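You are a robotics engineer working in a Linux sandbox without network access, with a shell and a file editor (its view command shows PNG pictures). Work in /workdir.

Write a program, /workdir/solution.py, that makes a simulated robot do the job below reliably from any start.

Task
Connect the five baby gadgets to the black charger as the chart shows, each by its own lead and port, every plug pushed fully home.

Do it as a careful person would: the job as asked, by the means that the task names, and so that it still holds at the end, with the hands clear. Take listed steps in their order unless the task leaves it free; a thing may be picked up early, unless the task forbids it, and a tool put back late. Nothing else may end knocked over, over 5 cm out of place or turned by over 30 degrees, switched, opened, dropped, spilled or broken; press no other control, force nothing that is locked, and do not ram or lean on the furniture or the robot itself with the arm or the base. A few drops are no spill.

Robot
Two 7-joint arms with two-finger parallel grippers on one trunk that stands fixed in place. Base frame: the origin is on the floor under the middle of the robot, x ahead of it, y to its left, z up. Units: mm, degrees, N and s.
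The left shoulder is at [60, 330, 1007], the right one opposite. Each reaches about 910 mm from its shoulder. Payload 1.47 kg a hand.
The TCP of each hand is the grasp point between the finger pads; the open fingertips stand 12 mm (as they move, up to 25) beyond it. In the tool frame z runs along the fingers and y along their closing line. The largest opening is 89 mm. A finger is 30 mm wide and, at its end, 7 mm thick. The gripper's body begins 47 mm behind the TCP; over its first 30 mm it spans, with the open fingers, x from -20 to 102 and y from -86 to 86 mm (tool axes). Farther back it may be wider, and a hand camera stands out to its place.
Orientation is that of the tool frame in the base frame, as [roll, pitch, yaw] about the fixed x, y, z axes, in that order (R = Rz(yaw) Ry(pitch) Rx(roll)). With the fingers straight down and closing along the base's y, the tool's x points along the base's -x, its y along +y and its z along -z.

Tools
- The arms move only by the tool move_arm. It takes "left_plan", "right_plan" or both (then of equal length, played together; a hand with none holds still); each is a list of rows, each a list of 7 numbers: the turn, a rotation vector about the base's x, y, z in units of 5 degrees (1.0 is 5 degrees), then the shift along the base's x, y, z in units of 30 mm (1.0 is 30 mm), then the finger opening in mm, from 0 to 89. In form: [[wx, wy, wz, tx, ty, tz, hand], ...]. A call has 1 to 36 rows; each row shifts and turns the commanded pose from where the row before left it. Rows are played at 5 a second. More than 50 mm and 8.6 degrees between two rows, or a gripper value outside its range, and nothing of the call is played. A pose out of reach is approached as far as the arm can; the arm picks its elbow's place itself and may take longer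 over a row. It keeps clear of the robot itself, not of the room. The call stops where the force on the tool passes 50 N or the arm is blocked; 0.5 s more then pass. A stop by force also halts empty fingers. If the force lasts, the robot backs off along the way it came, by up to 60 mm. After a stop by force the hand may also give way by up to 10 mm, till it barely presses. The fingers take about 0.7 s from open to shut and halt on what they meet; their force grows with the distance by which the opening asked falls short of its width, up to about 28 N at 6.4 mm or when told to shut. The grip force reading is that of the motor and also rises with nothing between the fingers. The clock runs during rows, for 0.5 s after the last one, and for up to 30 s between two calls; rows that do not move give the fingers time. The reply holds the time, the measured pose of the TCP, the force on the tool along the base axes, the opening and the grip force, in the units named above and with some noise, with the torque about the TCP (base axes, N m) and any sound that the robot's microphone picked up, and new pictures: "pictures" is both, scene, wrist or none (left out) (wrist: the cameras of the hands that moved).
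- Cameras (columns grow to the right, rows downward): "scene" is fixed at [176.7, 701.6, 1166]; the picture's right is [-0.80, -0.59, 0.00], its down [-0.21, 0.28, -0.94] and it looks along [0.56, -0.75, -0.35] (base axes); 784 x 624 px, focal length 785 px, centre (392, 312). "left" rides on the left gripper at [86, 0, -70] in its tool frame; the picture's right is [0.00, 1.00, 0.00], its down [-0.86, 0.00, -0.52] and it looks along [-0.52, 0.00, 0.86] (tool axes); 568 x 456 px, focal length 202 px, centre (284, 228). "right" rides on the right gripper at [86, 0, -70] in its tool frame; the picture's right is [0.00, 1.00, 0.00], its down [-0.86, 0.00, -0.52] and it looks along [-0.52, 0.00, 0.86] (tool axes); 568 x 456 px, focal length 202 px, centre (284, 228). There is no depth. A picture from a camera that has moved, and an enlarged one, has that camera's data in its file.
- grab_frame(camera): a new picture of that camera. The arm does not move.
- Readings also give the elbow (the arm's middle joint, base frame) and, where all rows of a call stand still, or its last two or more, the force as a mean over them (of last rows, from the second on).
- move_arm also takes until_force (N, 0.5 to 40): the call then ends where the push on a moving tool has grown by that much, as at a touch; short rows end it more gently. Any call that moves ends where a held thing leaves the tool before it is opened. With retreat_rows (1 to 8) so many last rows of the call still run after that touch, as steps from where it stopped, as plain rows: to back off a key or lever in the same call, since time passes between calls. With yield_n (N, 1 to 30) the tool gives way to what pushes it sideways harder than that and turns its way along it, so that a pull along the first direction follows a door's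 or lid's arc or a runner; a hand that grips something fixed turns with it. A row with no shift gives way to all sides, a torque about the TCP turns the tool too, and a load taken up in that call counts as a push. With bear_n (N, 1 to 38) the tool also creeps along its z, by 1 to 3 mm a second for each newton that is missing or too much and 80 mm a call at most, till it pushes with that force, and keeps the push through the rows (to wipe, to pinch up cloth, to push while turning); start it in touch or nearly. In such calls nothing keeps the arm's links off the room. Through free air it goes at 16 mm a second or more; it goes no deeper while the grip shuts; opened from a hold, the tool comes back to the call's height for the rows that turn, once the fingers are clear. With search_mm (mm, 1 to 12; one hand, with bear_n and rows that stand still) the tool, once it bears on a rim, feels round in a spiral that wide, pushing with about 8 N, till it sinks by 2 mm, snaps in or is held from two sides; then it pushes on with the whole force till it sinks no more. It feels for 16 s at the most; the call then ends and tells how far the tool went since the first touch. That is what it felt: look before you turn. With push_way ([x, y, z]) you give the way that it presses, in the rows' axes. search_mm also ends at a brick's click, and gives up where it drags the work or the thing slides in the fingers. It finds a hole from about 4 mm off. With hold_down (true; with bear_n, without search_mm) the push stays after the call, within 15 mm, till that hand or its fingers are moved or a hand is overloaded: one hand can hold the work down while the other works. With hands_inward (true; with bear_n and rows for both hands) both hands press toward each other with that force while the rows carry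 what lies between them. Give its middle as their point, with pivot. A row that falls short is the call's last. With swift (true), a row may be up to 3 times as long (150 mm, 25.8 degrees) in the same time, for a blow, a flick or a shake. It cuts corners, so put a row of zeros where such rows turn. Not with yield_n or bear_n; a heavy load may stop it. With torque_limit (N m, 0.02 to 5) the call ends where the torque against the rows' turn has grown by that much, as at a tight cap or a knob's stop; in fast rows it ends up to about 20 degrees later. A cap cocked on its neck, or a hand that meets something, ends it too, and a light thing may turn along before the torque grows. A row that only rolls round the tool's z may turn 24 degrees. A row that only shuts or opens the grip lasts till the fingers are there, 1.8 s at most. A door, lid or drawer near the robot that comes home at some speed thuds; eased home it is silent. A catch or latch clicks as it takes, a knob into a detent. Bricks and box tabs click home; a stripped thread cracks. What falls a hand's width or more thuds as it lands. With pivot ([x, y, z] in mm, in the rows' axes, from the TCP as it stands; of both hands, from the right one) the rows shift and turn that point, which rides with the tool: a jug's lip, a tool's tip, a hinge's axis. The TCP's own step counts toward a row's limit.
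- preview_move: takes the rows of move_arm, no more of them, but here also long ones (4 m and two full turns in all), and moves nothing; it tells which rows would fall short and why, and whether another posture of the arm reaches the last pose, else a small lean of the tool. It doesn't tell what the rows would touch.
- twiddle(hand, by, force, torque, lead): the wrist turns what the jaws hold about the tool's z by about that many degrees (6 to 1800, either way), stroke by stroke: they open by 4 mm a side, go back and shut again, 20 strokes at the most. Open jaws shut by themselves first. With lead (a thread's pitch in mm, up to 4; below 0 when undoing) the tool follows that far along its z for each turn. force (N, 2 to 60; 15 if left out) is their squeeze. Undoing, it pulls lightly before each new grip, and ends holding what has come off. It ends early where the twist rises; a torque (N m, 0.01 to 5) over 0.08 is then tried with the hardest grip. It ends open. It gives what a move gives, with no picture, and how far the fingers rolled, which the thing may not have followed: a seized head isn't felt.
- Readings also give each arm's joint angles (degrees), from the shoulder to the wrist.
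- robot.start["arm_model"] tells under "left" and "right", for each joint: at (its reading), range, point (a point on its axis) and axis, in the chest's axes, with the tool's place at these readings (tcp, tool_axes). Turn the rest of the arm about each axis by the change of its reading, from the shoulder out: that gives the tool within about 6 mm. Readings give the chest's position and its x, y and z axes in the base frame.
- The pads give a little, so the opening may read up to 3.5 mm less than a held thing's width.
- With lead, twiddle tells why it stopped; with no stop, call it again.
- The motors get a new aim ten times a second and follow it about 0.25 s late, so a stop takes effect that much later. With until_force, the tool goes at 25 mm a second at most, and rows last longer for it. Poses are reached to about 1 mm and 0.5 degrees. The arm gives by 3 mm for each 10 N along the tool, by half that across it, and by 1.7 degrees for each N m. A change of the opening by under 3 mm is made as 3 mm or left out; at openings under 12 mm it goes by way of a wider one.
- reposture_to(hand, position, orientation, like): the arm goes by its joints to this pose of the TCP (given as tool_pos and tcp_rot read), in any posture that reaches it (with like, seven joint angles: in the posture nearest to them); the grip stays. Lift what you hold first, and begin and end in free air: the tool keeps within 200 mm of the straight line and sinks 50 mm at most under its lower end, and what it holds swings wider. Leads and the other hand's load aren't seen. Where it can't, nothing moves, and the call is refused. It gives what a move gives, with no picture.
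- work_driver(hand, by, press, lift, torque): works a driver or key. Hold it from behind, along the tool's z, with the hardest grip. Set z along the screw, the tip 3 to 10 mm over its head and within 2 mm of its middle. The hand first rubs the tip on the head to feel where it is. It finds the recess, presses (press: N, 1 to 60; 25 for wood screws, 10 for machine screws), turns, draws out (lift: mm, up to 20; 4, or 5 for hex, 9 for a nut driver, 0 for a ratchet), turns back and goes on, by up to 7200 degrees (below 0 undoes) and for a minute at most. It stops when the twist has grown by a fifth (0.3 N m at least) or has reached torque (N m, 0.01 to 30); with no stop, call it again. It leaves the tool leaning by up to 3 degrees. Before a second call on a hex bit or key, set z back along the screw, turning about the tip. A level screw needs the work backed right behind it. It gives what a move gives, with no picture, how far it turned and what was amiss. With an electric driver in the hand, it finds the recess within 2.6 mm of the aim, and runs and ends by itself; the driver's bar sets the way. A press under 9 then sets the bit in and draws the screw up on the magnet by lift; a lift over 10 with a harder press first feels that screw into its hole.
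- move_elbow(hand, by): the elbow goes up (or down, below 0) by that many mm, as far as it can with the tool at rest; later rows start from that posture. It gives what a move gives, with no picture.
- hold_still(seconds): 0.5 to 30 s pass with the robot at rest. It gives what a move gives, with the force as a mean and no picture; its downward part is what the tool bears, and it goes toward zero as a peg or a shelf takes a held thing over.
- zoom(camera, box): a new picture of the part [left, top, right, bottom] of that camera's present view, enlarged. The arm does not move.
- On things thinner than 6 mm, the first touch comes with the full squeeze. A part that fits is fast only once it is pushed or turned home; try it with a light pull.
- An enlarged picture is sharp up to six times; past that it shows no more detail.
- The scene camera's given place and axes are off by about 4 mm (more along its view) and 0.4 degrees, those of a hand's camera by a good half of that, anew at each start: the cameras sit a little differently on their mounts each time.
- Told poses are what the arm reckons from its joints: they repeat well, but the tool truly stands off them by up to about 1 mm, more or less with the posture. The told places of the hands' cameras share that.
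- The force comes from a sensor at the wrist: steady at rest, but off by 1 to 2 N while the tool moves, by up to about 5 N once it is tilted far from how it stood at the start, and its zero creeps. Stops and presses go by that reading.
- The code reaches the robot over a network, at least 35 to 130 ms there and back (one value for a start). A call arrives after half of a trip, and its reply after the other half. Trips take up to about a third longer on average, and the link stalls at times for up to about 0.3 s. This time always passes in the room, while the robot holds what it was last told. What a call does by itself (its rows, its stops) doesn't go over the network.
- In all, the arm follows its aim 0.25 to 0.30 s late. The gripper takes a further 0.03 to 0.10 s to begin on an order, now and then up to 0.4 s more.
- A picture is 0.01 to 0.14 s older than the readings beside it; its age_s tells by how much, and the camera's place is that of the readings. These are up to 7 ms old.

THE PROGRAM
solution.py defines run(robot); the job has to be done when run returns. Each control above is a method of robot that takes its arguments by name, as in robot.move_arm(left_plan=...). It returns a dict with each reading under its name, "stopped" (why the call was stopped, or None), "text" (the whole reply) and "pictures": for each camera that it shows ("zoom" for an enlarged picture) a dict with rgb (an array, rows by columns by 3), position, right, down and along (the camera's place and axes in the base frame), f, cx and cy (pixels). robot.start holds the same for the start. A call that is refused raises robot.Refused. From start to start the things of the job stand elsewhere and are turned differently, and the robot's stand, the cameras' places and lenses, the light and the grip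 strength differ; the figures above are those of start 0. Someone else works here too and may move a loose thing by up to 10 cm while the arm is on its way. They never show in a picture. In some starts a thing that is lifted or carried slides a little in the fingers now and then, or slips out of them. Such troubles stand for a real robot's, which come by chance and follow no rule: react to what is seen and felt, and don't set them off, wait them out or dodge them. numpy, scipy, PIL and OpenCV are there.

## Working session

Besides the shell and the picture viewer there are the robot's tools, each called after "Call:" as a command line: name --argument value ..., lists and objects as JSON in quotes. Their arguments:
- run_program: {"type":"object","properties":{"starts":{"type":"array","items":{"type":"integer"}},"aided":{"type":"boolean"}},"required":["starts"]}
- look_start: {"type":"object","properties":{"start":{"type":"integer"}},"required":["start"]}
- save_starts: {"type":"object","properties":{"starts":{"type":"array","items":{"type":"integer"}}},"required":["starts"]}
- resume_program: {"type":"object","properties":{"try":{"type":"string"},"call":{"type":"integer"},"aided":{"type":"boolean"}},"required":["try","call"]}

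Start 0 reads:
t: 0.0
left_tool_pos: [428.2, 176.1, 1050.9]
left_tcp_rot: [-180.0, 0.0, -180.0]
left_ft_force: [0.0, 0.0, 0.0]
left_ft_torque: [0.0, 0.0, 0.0]
left_grip_width: 88.8
left_gripper_force: 0.0
left_joint angles: [39.4, -16.1, -14.5, 119.2, -4.1, 76.5, -153.6]
left_elbow: [43.0, 360.9, 1303.0]
right_tool_pos: [428.9, -174.7, 1071.8]
right_tcp_rot: [-180.0, 0.1, 180.0]
right_ft_force: [0.0, 0.0, 0.0]
right_ft_torque: [0.0, 0.0, 0.0]
right_grip_width: 88.8
right_gripper_force: 0.1
right_joint angles: [83.7, -25.9, -48.7, 114.8, -19.3, 83.3, -139.6]
right_elbow: [89.0, -429.9, 1285.7]
chest position: [-0.1, -0.1, 1007.0]
chest axes: [[1.0, 0.0, 0.0], [0.0, 1.0, 0.0], [0.0, 0.0, 1.0]]
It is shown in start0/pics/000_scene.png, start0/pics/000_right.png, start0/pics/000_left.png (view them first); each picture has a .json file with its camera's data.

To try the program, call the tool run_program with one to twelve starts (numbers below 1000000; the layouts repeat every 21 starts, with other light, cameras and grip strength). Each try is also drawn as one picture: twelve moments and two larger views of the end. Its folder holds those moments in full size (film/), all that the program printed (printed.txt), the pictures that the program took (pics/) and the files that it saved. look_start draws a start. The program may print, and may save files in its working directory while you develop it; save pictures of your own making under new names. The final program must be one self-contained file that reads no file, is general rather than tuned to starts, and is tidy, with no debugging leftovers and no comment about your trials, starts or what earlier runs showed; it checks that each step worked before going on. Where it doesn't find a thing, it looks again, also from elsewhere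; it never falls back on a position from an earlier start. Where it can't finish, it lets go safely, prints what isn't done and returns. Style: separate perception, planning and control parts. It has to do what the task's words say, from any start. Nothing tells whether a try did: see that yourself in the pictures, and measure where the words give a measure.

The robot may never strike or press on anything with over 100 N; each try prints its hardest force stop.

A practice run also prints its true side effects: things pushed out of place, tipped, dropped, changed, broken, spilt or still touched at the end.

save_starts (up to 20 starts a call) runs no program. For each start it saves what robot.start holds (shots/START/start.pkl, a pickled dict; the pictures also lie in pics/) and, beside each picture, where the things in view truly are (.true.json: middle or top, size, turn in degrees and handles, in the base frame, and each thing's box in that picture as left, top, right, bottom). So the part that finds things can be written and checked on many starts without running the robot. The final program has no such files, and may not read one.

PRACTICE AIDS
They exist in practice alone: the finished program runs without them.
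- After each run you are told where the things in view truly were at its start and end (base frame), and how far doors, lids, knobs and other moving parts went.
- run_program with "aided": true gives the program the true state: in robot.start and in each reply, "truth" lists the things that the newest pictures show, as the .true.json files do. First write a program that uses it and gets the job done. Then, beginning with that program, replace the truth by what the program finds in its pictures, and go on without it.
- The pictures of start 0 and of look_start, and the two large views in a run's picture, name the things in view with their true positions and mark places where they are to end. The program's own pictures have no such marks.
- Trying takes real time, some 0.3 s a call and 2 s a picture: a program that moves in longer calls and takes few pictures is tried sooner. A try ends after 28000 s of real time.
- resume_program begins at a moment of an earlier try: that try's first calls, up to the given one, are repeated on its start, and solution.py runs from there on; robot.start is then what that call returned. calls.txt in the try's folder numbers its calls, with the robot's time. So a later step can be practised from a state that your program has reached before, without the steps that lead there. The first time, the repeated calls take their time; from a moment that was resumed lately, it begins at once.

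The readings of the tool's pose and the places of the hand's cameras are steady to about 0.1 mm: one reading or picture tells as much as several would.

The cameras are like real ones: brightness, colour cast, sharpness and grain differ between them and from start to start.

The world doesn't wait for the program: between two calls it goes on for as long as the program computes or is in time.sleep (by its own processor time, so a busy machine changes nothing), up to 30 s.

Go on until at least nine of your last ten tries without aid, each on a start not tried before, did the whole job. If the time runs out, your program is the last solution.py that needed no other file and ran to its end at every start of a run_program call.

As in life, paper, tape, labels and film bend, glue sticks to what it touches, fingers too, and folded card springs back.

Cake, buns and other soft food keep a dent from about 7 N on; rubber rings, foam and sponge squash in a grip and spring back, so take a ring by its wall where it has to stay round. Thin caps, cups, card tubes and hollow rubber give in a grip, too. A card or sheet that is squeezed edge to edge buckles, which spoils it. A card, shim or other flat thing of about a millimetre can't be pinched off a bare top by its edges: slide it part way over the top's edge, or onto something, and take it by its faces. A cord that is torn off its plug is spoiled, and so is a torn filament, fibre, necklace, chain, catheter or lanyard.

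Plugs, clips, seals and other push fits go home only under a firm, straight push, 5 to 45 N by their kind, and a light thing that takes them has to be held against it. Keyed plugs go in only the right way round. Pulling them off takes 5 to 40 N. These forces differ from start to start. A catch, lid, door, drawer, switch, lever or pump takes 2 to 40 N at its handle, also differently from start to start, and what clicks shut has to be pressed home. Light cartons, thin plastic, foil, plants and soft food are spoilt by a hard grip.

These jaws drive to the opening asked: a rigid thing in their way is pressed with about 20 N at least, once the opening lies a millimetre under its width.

```bash
cd /workdir; ls -laR . | head -50; cat start0/pics/*.json; nproc; free -g; python3 -c "import cv2, scipy, numpy; print(cv2.__version__, scipy.__version__, numpy.__version__)"; pip list 2>/dev/null
```

```text
.:
total 16
drwxr-xr-x  4 agent agent 4096 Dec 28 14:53 .
drwxr-xr-x 22 root  root  4096 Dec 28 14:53 ..
drwxr-xr-x  2 agent agent 4096 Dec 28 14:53 pics
drwxr-xr-x  3 agent agent 4096 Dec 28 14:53 start0

./pics:
total 8
drwxr-xr-x 2 agent agent 4096 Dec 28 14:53 .
drwxr-xr-x 4 agent agent 4096 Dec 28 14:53 ..

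./start0:
total 12
drwxr-xr-x 3 agent agent 4096 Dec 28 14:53 .
drwxr-xr-x 4 agent agent 4096 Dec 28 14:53 ..
drwxr-xr-x 2 agent agent 4096 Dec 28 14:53 pics

./start0/pics:
total 1460
drwxr-xr-x 2 agent agent   4096 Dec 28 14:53 .
drwxr-xr-x 3 agent agent   4096 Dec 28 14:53 ..
-rw-r--r-- 1 agent agent    194 Jan  1  1970 000_left.json
-rw-r--r-- 1 agent agent 393617 Jan  1  1970 000_left.png
-rw-r--r-- 1 agent agent    194 Jan  1  1970 000_right.json
-rw-r--r-- 1 agent agent 350791 Jan  1  1970 000_right.png
-rw-r--r-- 1 agent agent    196 Jan  1  1970 000_scene.json
-rw-r--r-- 1 agent agent 724171 Jan  1  1970 000_scene.png
{"position": [342.7, 175.6, 1121.0], "right": [-0.0004, 1.0, 0.0011], "down": [0.8552, -0.0002, 0.5183], "along": [0.5183, 0.0011, -0.8552], "f": 202.2, "cx": 284.0, "cy": 228.0, "age_s": 0.037}{"position": [343.2, -175.5, 1141.8], "right": [0.0004, 1.0, 0.0007], "down": [0.8545, -0.0007, 0.5193], "along": [0.5193, 0.0005, -0.8545], "f": 202.2, "cx": 284.0, "cy": 228.0, "age_s": 0.046}{"position": [176.7, 701.6, 1166.0], "right": [-0.8041, -0.5945, 0.0], "down": [-0.206, 0.2786, -0.9381], "along": [0.5577, -0.7543, -0.3464], "f": 785.2, "cx": 392.0, "cy": 312.0, "age_s": 0.045}2
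               total        used        free      shared  buff/cache   available
Mem:               3           0           3           0           0           3
Swap:              0           0           0
4.12.0 1.16.1 2.3.5
```

View /workdir/start0/pics/000_scene.png

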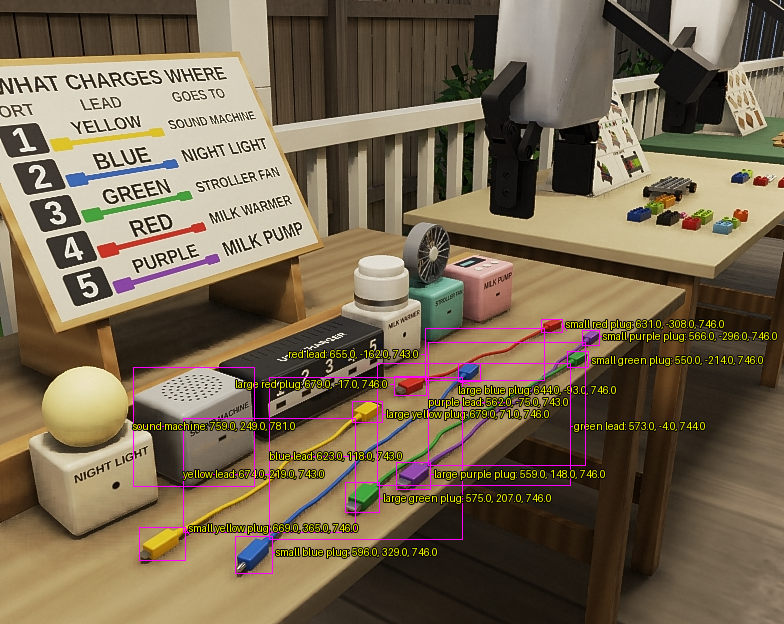

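View /workdir/start0/pics/000_right.png

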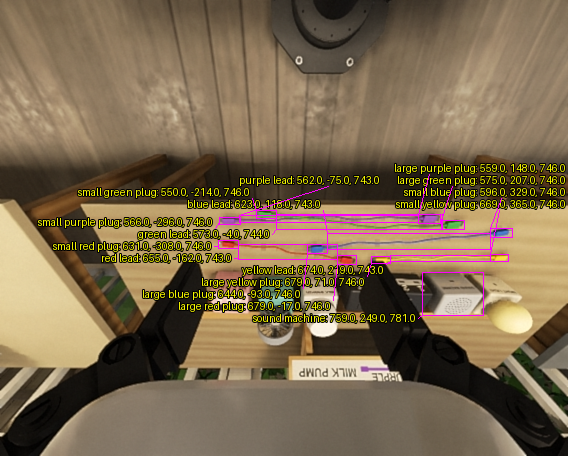

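View /workdir/start0/pics/000_left.png

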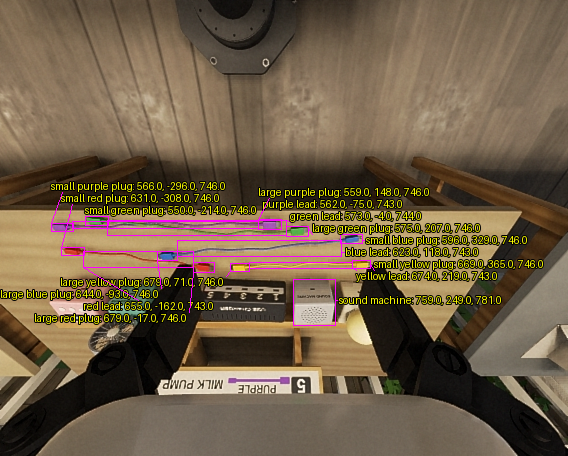

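Call:
save_starts --starts '[0,1,2,3,4,5,6,7,8,9,10,11,12,13,14,15,16,17,18,19]'

```text
shots/0: start.pkl, pics/000_scene.true.json, pics/000_right.true.json, pics/000_left.true.json
shots/1: start.pkl, pics/000_scene.true.json, pics/000_right.true.json, pics/000_left.true.json
shots/2: start.pkl, pics/000_scene.true.json, pics/000_right.true.json, pics/000_left.true.json
shots/3: start.pkl, pics/000_scene.true.json, pics/000_right.true.json, pics/000_left.true.json
shots/4: start.pkl, pics/000_scene.true.json, pics/000_right.true.json, pics/000_left.true.json
shots/5: start.pkl, pics/000_scene.true.json, pics/000_right.true.json, pics/000_left.true.json
shots/6: start.pkl, pics/000_scene.true.json, pics/000_right.true.json, pics/000_left.true.json
shots/7: start.pkl, pics/000_scene.true.json, pics/000_right.true.json, pics/000_left.true.json
shots/8: start.pkl, pics/000_scene.true.json, pics/000_right.true.json, pics/000_left.true.json
shots/9: start.pkl, pics/000_scene.true.json, pics/000_right.true.json, pics/000_left.true.json
shots/10: start.pkl, pics/000_scene.true.json, pics/000_right.true.json, pics/000_left.true.json
shots/11: start.pkl, pics/000_scene.true.json, pics/000_right.true.json, pics/000_left.true.json
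shots/12: start.pkl, pics/000_scene.true.json, pics/000_right.true.json, pics/000_left.true.json
shots/13: start.pkl, pics/000_scene.true.json, pics/000_right.true.json, pics/000_left.true.json
shots/14: start.pkl, pics/000_scene.true.json, pics/000_right.true.json, pics/000_left.true.json
shots/15: start.pkl, pics/000_scene.true.json, pics/000_right.true.json, pics/000_left.true.json
shots/16: start.pkl, pics/000_scene.true.json, pics/000_right.true.json, pics/000_left.true.json
shots/17: start.pkl, pics/000_scene.true.json, pics/000_right.true.json, pics/000_left.true.json
shots/18: start.pkl, pics/000_scene.true.json, pics/000_right.true.json, pics/000_left.true.json
shots/19: start.pkl, pics/000_scene.true.json, pics/000_right.true.json, pics/000_left.true.json
```

```bash
cd /workdir; ls -la shots/0 shots/0/pics; cat shots/0/pics/000_scene.true.json; echo; cat shots/0/pics/000_left.true.json; python3 -c "
import pickle
d=pickle.load(open('shots/0/start.pkl','rb'))
for k,v in d.items():
    if k=='pictures':
        for c,p in v.items(): print(c,{a:(b if a!='rgb' else b.shape) for a,b in p.items()})
    else: print(k,v)
"; fc-list | head; find / -name "*.ttf" -o -name "*.otf" 2>/dev/null | head; python3 --version; python3 -c "import PIL; print(PIL.__version__)"; python3 -c "import matplotlib"; python3 -c "import torch"; python3 -c "import sklearn"; which gcc g++
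```

```text
shots/0:
total 2968
drwxr-xr-x  3 agent agent    4096 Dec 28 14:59 .
drwxr-xr-x 22 agent agent    4096 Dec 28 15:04 ..
drwxr-xr-x  2 agent agent    4096 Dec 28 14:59 pics
-rw-r--r--  1 agent agent 3026327 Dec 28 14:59 start.pkl

shots/0/pics:
total 1476
drwxr-xr-x 2 agent agent   4096 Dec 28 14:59 .
drwxr-xr-x 3 agent agent   4096 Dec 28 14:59 ..
-rw-r--r-- 1 agent agent    194 Jan  1  1970 000_left.json
-rw-r--r-- 1 agent agent 394952 Jan  1  1970 000_left.png
-rw-r--r-- 1 agent agent   2984 Jan  1  1970 000_left.true.json
-rw-r--r-- 1 agent agent    194 Jan  1  1970 000_right.json
-rw-r--r-- 1 agent agent 344733 Jan  1  1970 000_right.png
-rw-r--r-- 1 agent agent   2991 Jan  1  1970 000_right.true.json
-rw-r--r-- 1 agent agent    196 Jan  1  1970 000_scene.json
-rw-r--r-- 1 agent agent 729452 Jan  1  1970 000_scene.png
-rw-r--r-- 1 agent agent   2991 Jan  1  1970 000_scene.true.json
{"time_s": 0.0, "things": [{"name": "yellow lead", "centre": [674.0, 219.0, 743.0], "corners": [[670.0, 344.0, 746.0], [670.0, 344.0, 746.0], [679.0, 93.0, 746.0], [679.0, 93.0, 746.0]], "top_z": 746.0, "box": [183, 418, 355, 532]}, {"name": "large yellow plug", "centre": [679.0, 71.0, 746.0], "size": [18.0, 12.0, 47.0], "yaw": -178.0, "tilt": 90, "foot_top_z": [740.0, 752.0], "box": [352, 401, 382, 422]}, {"name": "small yellow plug", "centre": [669.0, 365.0, 746.0], "size": [14.0, 12.0, 44.0], "yaw": 2.0, "tilt": 90, "foot_top_z": [740.0, 752.0], "box": [139, 527, 185, 560]}, {"name": "blue lead", "centre": [623.0, 118.0, 743.0], "corners": [[600.0, 308.0, 746.0], [600.0, 308.0, 746.0], [642.0, -72.0, 746.0], [642.0, -72.0, 746.0]], "top_z": 746.0, "box": [269, 377, 462, 539]}, {"name": "large blue plug", "centre": [644.0, -93.0, 746.0], "size": [18.0, 12.0, 47.0], "yaw": -173.0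, "tilt": 90, "foot_top_z": [740.0, 752.0], "box": [458, 363, 480, 381]}, {"name": "small blue plug", "centre": [596.0, 329.0, 746.0], "size": [14.0, 12.0, 48.0], "yaw": 11.0, "tilt": 90, "foot_top_z": [740.0, 752.0], "box": [235, 536, 272, 573]}, {"name": "green lead", "centre": [573.0, -4.0, 744.0], "corners": [[578.0, 186.0, 746.0], [552.0, -194.0, 746.0], [552.0, -194.0, 746.0], [578.0, 186.0, 746.0]], "top_z": 746.0, "box": [377, 363, 570, 485]}, {"name": "large green plug", "centre": [575.0, 207.0, 746.0], "size": [18.0, 12.0, 47.0], "yaw": 7.0, "tilt": 90, "foot_top_z": [740.0, 752.0], "box": [345, 482, 379, 512]}, {"name": "small green plug", "centre": [550.0, -214.0, 746.0], "size": [14.0, 12.0, 44.0], "yaw": 174.0, "tilt": 89, "foot_top_z": [740.0, 752.0], "box": [567, 351, 588, 367]}, {"name": "red lead", "centre": [655.0, -162.0, 743.0], "corners": [[676.0, -38.0, 746.0], [634.0, -286.0, 746.0], [634.0, -286.0, 746.0], [676.0, -38.0, 746.0]], "top_z": 746.0, "box": [425, 328, 544, 380]}, {"name": "large red plug", "centre": [679.0, -17.0, 746.0], "size": [18.0, 12.0, 47.0], "yaw": -9.0, "tilt": 90, "foot_top_z": [740.0, 752.0], "box": [394, 376, 426, 395]}, {"name": "small red plug", "centre": [631.0, -308.0, 746.0], "size": [14.0, 12.0, 48.0], "yaw": 171.0, "tilt": 90, "foot_top_z": [740.0, 752.0], "box": [541, 319, 562, 332]}, {"name": "purple lead", "centre": [562.0, -75.0, 743.0], "corners": [[559.0, 126.0, 746.0], [559.0, 126.0, 746.0], [566.0, -276.0, 746.0], [566.0, -276.0, 746.0]], "top_z": 746.0, "box": [428, 342, 585, 465]}, {"name": "large purple plug", "centre": [559.0, 148.0, 746.0], "size": [18.0, 12.0, 47.0], "yaw": 1.0, "tilt": 90, "foot_top_z": [740.0, 752.0], "box": [396, 462, 430, 489]}, {"name": "small purple plug", "centre": [566.0, -296.0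, 746.0], "size": [14.0, 12.0, 44.0], "yaw": 180.0, "tilt": 90, "foot_top_z": [740.0, 752.0], "box": [582, 330, 599, 345]}, {"name": "sound machine", "centre": [759.0, 249.0, 781.0], "size": [92.0, 76.0, 82.0], "yaw": -88.0, "tilt": 0, "foot_top_z": [740.0, 821.0], "box": [133, 367, 254, 486]}]}
{"time_s": 0.0, "things": [{"name": "yellow lead", "centre": [674.0, 219.0, 743.0], "corners": [[670.0, 344.0, 746.0], [670.0, 344.0, 746.0], [679.0, 93.0, 746.0], [679.0, 93.0, 746.0]], "top_z": 746.0, "box": [249, 262, 352, 268]}, {"name": "large yellow plug", "centre": [679.0, 71.0, 746.0], "size": [18.0, 12.0, 47.0], "yaw": -178.0, "tilt": 90, "foot_top_z": [740.0, 752.0], "box": [230, 263, 249, 271]}, {"name": "small yellow plug", "centre": [669.0, 365.0, 746.0], "size": [14.0, 12.0, 44.0], "yaw": 2.0, "tilt": 90, "foot_top_z": [740.0, 752.0], "box": [352, 260, 370, 268]}, {"name": "blue lead", "centre": [623.0, 118.0, 743.0], "corners": [[600.0, 308.0, 746.0], [600.0, 308.0, 746.0], [642.0, -72.0, 746.0], [642.0, -72.0, 746.0]], "top_z": 746.0, "box": [177, 240, 341, 256]}, {"name": "large blue plug", "centre": [644.0, -93.0, 746.0], "size": [18.0, 12.0, 47.0], "yaw": -173.0, "tilt": 90, "foot_top_z": [740.0, 752.0], "box": [157, 251, 177, 260]}, {"name": "small blue plug", "centre": [596.0, 329.0, 746.0], "size": [14.0, 12.0, 48.0], "yaw": 11.0, "tilt": 90, "foot_top_z": [740.0, 752.0], "box": [340, 234, 362, 243]}, {"name": "green lead", "centre": [573.0, -4.0, 744.0], "corners": [[578.0, 186.0, 746.0], [552.0, -194.0, 746.0], [552.0, -194.0, 746.0], [578.0, 186.0, 746.0]], "top_z": 746.0, "box": [107, 220, 286, 235]}, {"name": "large green plug", "centre": [575.0, 207.0, 746.0], "size": [18.0, 12.0, 47.0], "yaw": 7.0, "tilt": 90, "foot_top_z": [740.0, 752.0], "box": [286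, 226, 308, 236]}, {"name": "small green plug", "centre": [550.0, -214.0, 746.0], "size": [14.0, 12.0, 44.0], "yaw": 174.0, "tilt": 89, "foot_top_z": [740.0, 752.0], "box": [85, 216, 108, 225]}, {"name": "red lead", "centre": [655.0, -162.0, 743.0], "corners": [[676.0, -38.0, 746.0], [634.0, -286.0, 746.0], [634.0, -286.0, 746.0], [676.0, -38.0, 746.0]], "top_z": 746.0, "box": [83, 251, 193, 267]}, {"name": "large red plug", "centre": [679.0, -17.0, 746.0], "size": [18.0, 12.0, 47.0], "yaw": -9.0, "tilt": 90, "foot_top_z": [740.0, 752.0], "box": [193, 262, 214, 272]}, {"name": "small red plug", "centre": [631.0, -308.0, 746.0], "size": [14.0, 12.0, 48.0], "yaw": 171.0, "tilt": 90, "foot_top_z": [740.0, 752.0], "box": [61, 247, 84, 255]}, {"name": "purple lead", "centre": [562.0, -75.0, 743.0], "corners": [[559.0, 126.0, 746.0], [559.0, 126.0, 746.0], [566.0, -276.0, 746.0], [566.0, -276.0, 746.0]], "top_z": 746.0, "box": [72, 221, 258, 228]}, {"name": "large purple plug", "centre": [559.0, 148.0, 746.0], "size": [18.0, 12.0, 47.0], "yaw": 1.0, "tilt": 90, "foot_top_z": [740.0, 752.0], "box": [258, 219, 281, 229]}, {"name": "small purple plug", "centre": [566.0, -296.0, 746.0], "size": [14.0, 12.0, 44.0], "yaw": 180.0, "tilt": 90, "foot_top_z": [740.0, 752.0], "box": [51, 223, 73, 231]}, {"name": "sound machine", "centre": [759.0, 249.0, 781.0], "size": [92.0, 76.0, 82.0], "yaw": -88.0, "tilt": 0, "foot_top_z": [740.0, 821.0], "box": [293, 279, 335, 325]}]}stopped None
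text t: 0.0
left_tool_pos: [428.2, 176.1, 1050.9]
left_tcp_rot: [-180.0, 0.0, -180.0]
left_ft_force: [0.0, 0.0, 0.0]
left_ft_torque: [0.0, 0.0, 0.0]
left_grip_width: 88.8
left_gripper_force: 0.0
left_joint angles: [39.4, -16.1, -14.5, 119.2, -4.1, 76.5, -153.6]
left_elbow: [43.0, 360.9, 1303.0]
right_tool_pos: [428.9, -174.7, 1071.8]
right_tcp_rot: [-180.0, 0.1, 180.0]
right_ft_force: [0.0, 0.0, 0.0]
right_ft_torque: [0.0, 0.0, 0.0]
right_grip_width: 88.8
right_gripper_force: 0.1
right_joint angles: [83.7, -25.9, -48.7, 114.8, -19.3, 83.3, -139.6]
right_elbow: [89.0, -429.9, 1285.7]
chest position: [-0.1, -0.1, 1007.0]
chest axes: [[1.0, 0.0, 0.0], [0.0, 1.0, 0.0], [0.0, 0.0, 1.0]]
t 0.0
left_tool_pos [428.2, 176.1, 1050.9]
left_tcp_rot [-180.0, 0.0, -180.0]
left_ft_force [0.0, 0.0, 0.0]
left_ft_torque [0.0, 0.0, 0.0]
left_grip_width 88.8
left_gripper_force 0.0
left_joint angles [39.4, -16.1, -14.5, 119.2, -4.1, 76.5, -153.6]
left_elbow [43.0, 360.9, 1303.0]
right_tool_pos [428.9, -174.7, 1071.8]
right_tcp_rot [-180.0, 0.1, 180.0]
right_ft_force [0.0, 0.0, 0.0]
right_ft_torque [0.0, 0.0, 0.0]
right_grip_width 88.8
right_gripper_force 0.1
right_joint angles [83.7, -25.9, -48.7, 114.8, -19.3, 83.3, -139.6]
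right_elbow [89.0, -429.9, 1285.7]
chest position [-0.1, -0.1, 1007.0]
chest axes [[1.0, 0.0, 0.0], [0.0, 1.0, 0.0], [0.0, 0.0, 1.0]]
scene {'position': array([ 176.7,  701.6, 1166. ]), 'right': array([-0.8041, -0.5945,  0.    ]), 'down': array([-0.206 ,  0.2786, -0.9381]), 'along': array([ 0.5577, -0.7543, -0.3464]), 'f': 785.2, 'cx': 392.0, 'cy': 312.0, 'age_s': 0.045, 'rgb': (624, 784, 3)}
right {'position': array([ 343.2, -175.5, 1141.8]), 'right': array([4.e-04, 1.e+00, 7.e-04]), 'down': array([ 8.545e-01, -7.000e-04,  5.193e-01]), 'along': array([ 5.193e-01,  5.000e-04, -8.545e-01]), 'f': 202.2, 'cx': 284.0, 'cy': 228.0, 'age_s': 0.046, 'rgb': (456, 568, 3)}
left {'position': array([ 342.7,  175.6, 1121. ]), 'right': array([-4.0e-04,  1.0e+00,  1.1e-03]), 'down': array([ 8.552e-01, -2.000e-04,  5.183e-01]), 'along': array([ 0.5183,  0.0011, -0.8552]), 'f': 202.2, 'cx': 284.0, 'cy': 228.0, 'age_s': 0.037, 'rgb': (456, 568, 3)}
arm_model {'left': {'at': [39.4, -16.13, -14.5, 119.2, -4.11, 76.48, -153.58], 'range': [[-175.0, 175.0], [-116.0, 118.0], [-175.0, 175.0], [-3.0, 181.0], [-175.0, 175.0], [-95.0, 178.0], [-175.0, 175.0]], 'point': [[60.0, 330.0, 0.0], [60.0, 330.0, 0.0], [-2.9, 381.7, 281.5], [43.2, 360.8, 295.6], [360.1, 209.7, 290.7], [360.1, 209.7, 290.7], [428.1, 175.9, 193.7]], 'axis': [[0.0, 0.0, -1.0], [0.6348, 0.7727, 0.0], [0.2147, -0.1764, -0.9606], [0.4287, 0.9008, -0.0696], [-0.8708, 0.4325, 0.2338], [0.4448, 0.8956, 0.0001], [-0.0001, -0.0001, 1.0]], 'slides': [False, False, False, False, False, False, False], 'tcp': [428.2, 175.9, 43.9], 'tool_axes': [[-1.0, -0.0001, -0.0001], [-0.0001, 1.0, 0.0001], [0.0001, 0.0001, -1.0]]}, 'right': {'at': [83.72, -25.88, -48.67, 114.83, -19.32, 83.28, -139.56], 'range': [[-175.0, 175.0], [-116.0, 118.0], [-175.0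, 175.0], [-3.0, 181.0], [-175.0, 175.0], [-95.0, 178.0], [-175.0, 175.0]], 'point': [[60.0, -330.0, 0.0], [60.0, -330.0, 0.0], [46.0, -457.1, 263.6], [88.6, -430.4, 278.7], [370.7, -224.0, 311.6], [370.7, -224.0, 311.6], [428.7, -174.7, 214.7]], 'axis': [[0.0, 0.0, 1.0], [-0.994, 0.1094, 0.0], [-0.0478, -0.4339, 0.8997], [-0.5825, 0.7438, 0.3278], [0.7565, 0.6436, -0.1162], [-0.6481, 0.7616, -0.0009], [0.0012, -0.0002, -1.0]], 'slides': [False, False, False, False, False, False, False], 'tcp': [428.9, -174.8, 64.9], 'tool_axes': [[-1.0, 0.0007, -0.0012], [0.0007, 1.0, -0.0002], [0.0012, -0.0002, -1.0]]}}
Python 3.13.15
12.3.0bash: fc-list: command not found
Traceback (most recent call last):
  File "<string>", line 1, in <module>
    import matplotlib
ModuleNotFoundError: No module named 'matplotlib'
Traceback (most recent call last):
  File "<string>", line 1, in <module>
    import torch
ModuleNotFoundError: No module named 'torch'
Traceback (most recent call last):
  File "<string>", line 1, in <module>
    import sklearn
ModuleNotFoundError: No module named 'sklearn'
which: no gcc in (/usr/local/sbin:/usr/local/bin:/usr/sbin:/usr/bin:/sbin:/bin)
which: no g++ in (/usr/local/sbin:/usr/local/bin:/usr/sbin:/usr/bin:/sbin:/bin)
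```

Call:
save_starts --starts '[20,21,22,23,24,25,26,27,28,29,30,31,32,33,34,35,36,37,38,39]'

```text
shots/20: start.pkl, pics/000_scene.true.json, pics/000_right.true.json, pics/000_left.true.json
shots/21: start.pkl, pics/000_scene.true.json, pics/000_right.true.json, pics/000_left.true.json
shots/22: start.pkl, pics/000_scene.true.json, pics/000_right.true.json, pics/000_left.true.json
shots/23: start.pkl, pics/000_scene.true.json, pics/000_right.true.json, pics/000_left.true.json
shots/24: start.pkl, pics/000_scene.true.json, pics/000_right.true.json, pics/000_left.true.json
shots/25: start.pkl, pics/000_scene.true.json, pics/000_right.true.json, pics/000_left.true.json
shots/26: start.pkl, pics/000_scene.true.json, pics/000_right.true.json, pics/000_left.true.json
shots/27: start.pkl, pics/000_scene.true.json, pics/000_right.true.json, pics/000_left.true.json
shots/28: start.pkl, pics/000_scene.true.json, pics/000_right.true.json, pics/000_left.true.json
shots/29: start.pkl, pics/000_scene.true.json, pics/000_right.true.json, pics/000_left.true.json
shots/30: start.pkl, pics/000_scene.true.json, pics/000_right.true.json, pics/000_left.true.json
shots/31: start.pkl, pics/000_scene.true.json, pics/000_right.true.json, pics/000_left.true.json
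shots/32: start.pkl, pics/000_scene.true.json, pics/000_right.true.json, pics/000_left.true.json
shots/33: start.pkl, pics/000_scene.true.json, pics/000_right.true.json, pics/000_left.true.json
shots/34: start.pkl, pics/000_scene.true.json, pics/000_right.true.json, pics/000_left.true.json
shots/35: start.pkl, pics/000_scene.true.json, pics/000_right.true.json, pics/000_left.true.json
shots/36: start.pkl, pics/000_scene.true.json, pics/000_right.true.json, pics/000_left.true.json
shots/37: start.pkl, pics/000_scene.true.json, pics/000_right.true.json, pics/000_left.true.json
shots/38: start.pkl, pics/000_scene.true.json, pics/000_right.true.json, pics/000_left.true.json
shots/39: start.pkl, pics/000_scene.true.json, pics/000_right.true.json, pics/000_left.true.json
```

```bash
cd /workdir; mkdir -p v; cat > mont.py <<'E'
import sys, cv2, numpy as np
def mont(ims, cols, out, scale=1.0, labels=None):
    ims=[cv2.imread(i) if isinstance(i,str) else i for i in ims]
    ims=[cv2.resize(i,None,fx=scale,fy=scale,interpolation=cv2.INTER_AREA if scale<1 else cv2.INTER_CUBIC) if scale!=1 else i.copy() for i in ims]
    h=max(i.shape[0] for i in ims); w=max(i.shape[1] for i in ims)
    rows=(len(ims)+cols-1)//cols
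    M=np.zeros((rows*h,cols*w,3),np.uint8)
    for k,i in enumerate(ims):
        if i.ndim==2: i=cv2.cvtColor(i,cv2.COLOR_GRAY2BGR)
        if labels: cv2.putText(i,str(labels[k]),(4,16),0,0.55,(0,255,255),2)
        M[(k//cols)*h:(k//cols)*h+i.shape[0],(k%cols)*w:(k%cols)*w+i.shape[1]]=i
    cv2.imwrite(out,M)
if __name__=='__main__':
    mont(sys.argv[4:],int(sys.argv[2]),sys.argv[1],float(sys.argv[3]),[s.split('/')[-1][:22] for s in sys.argv[4:]])
E
python3 -c "
from mont import mont
for j in range(0,24,6):
    mont([f'shots/{i}/pics/000_scene.png' for i in range(j,j+6)],3,f'v/m{j}.png',0.85,list(range(j,j+6)))
"
```

```text
(no output)
```

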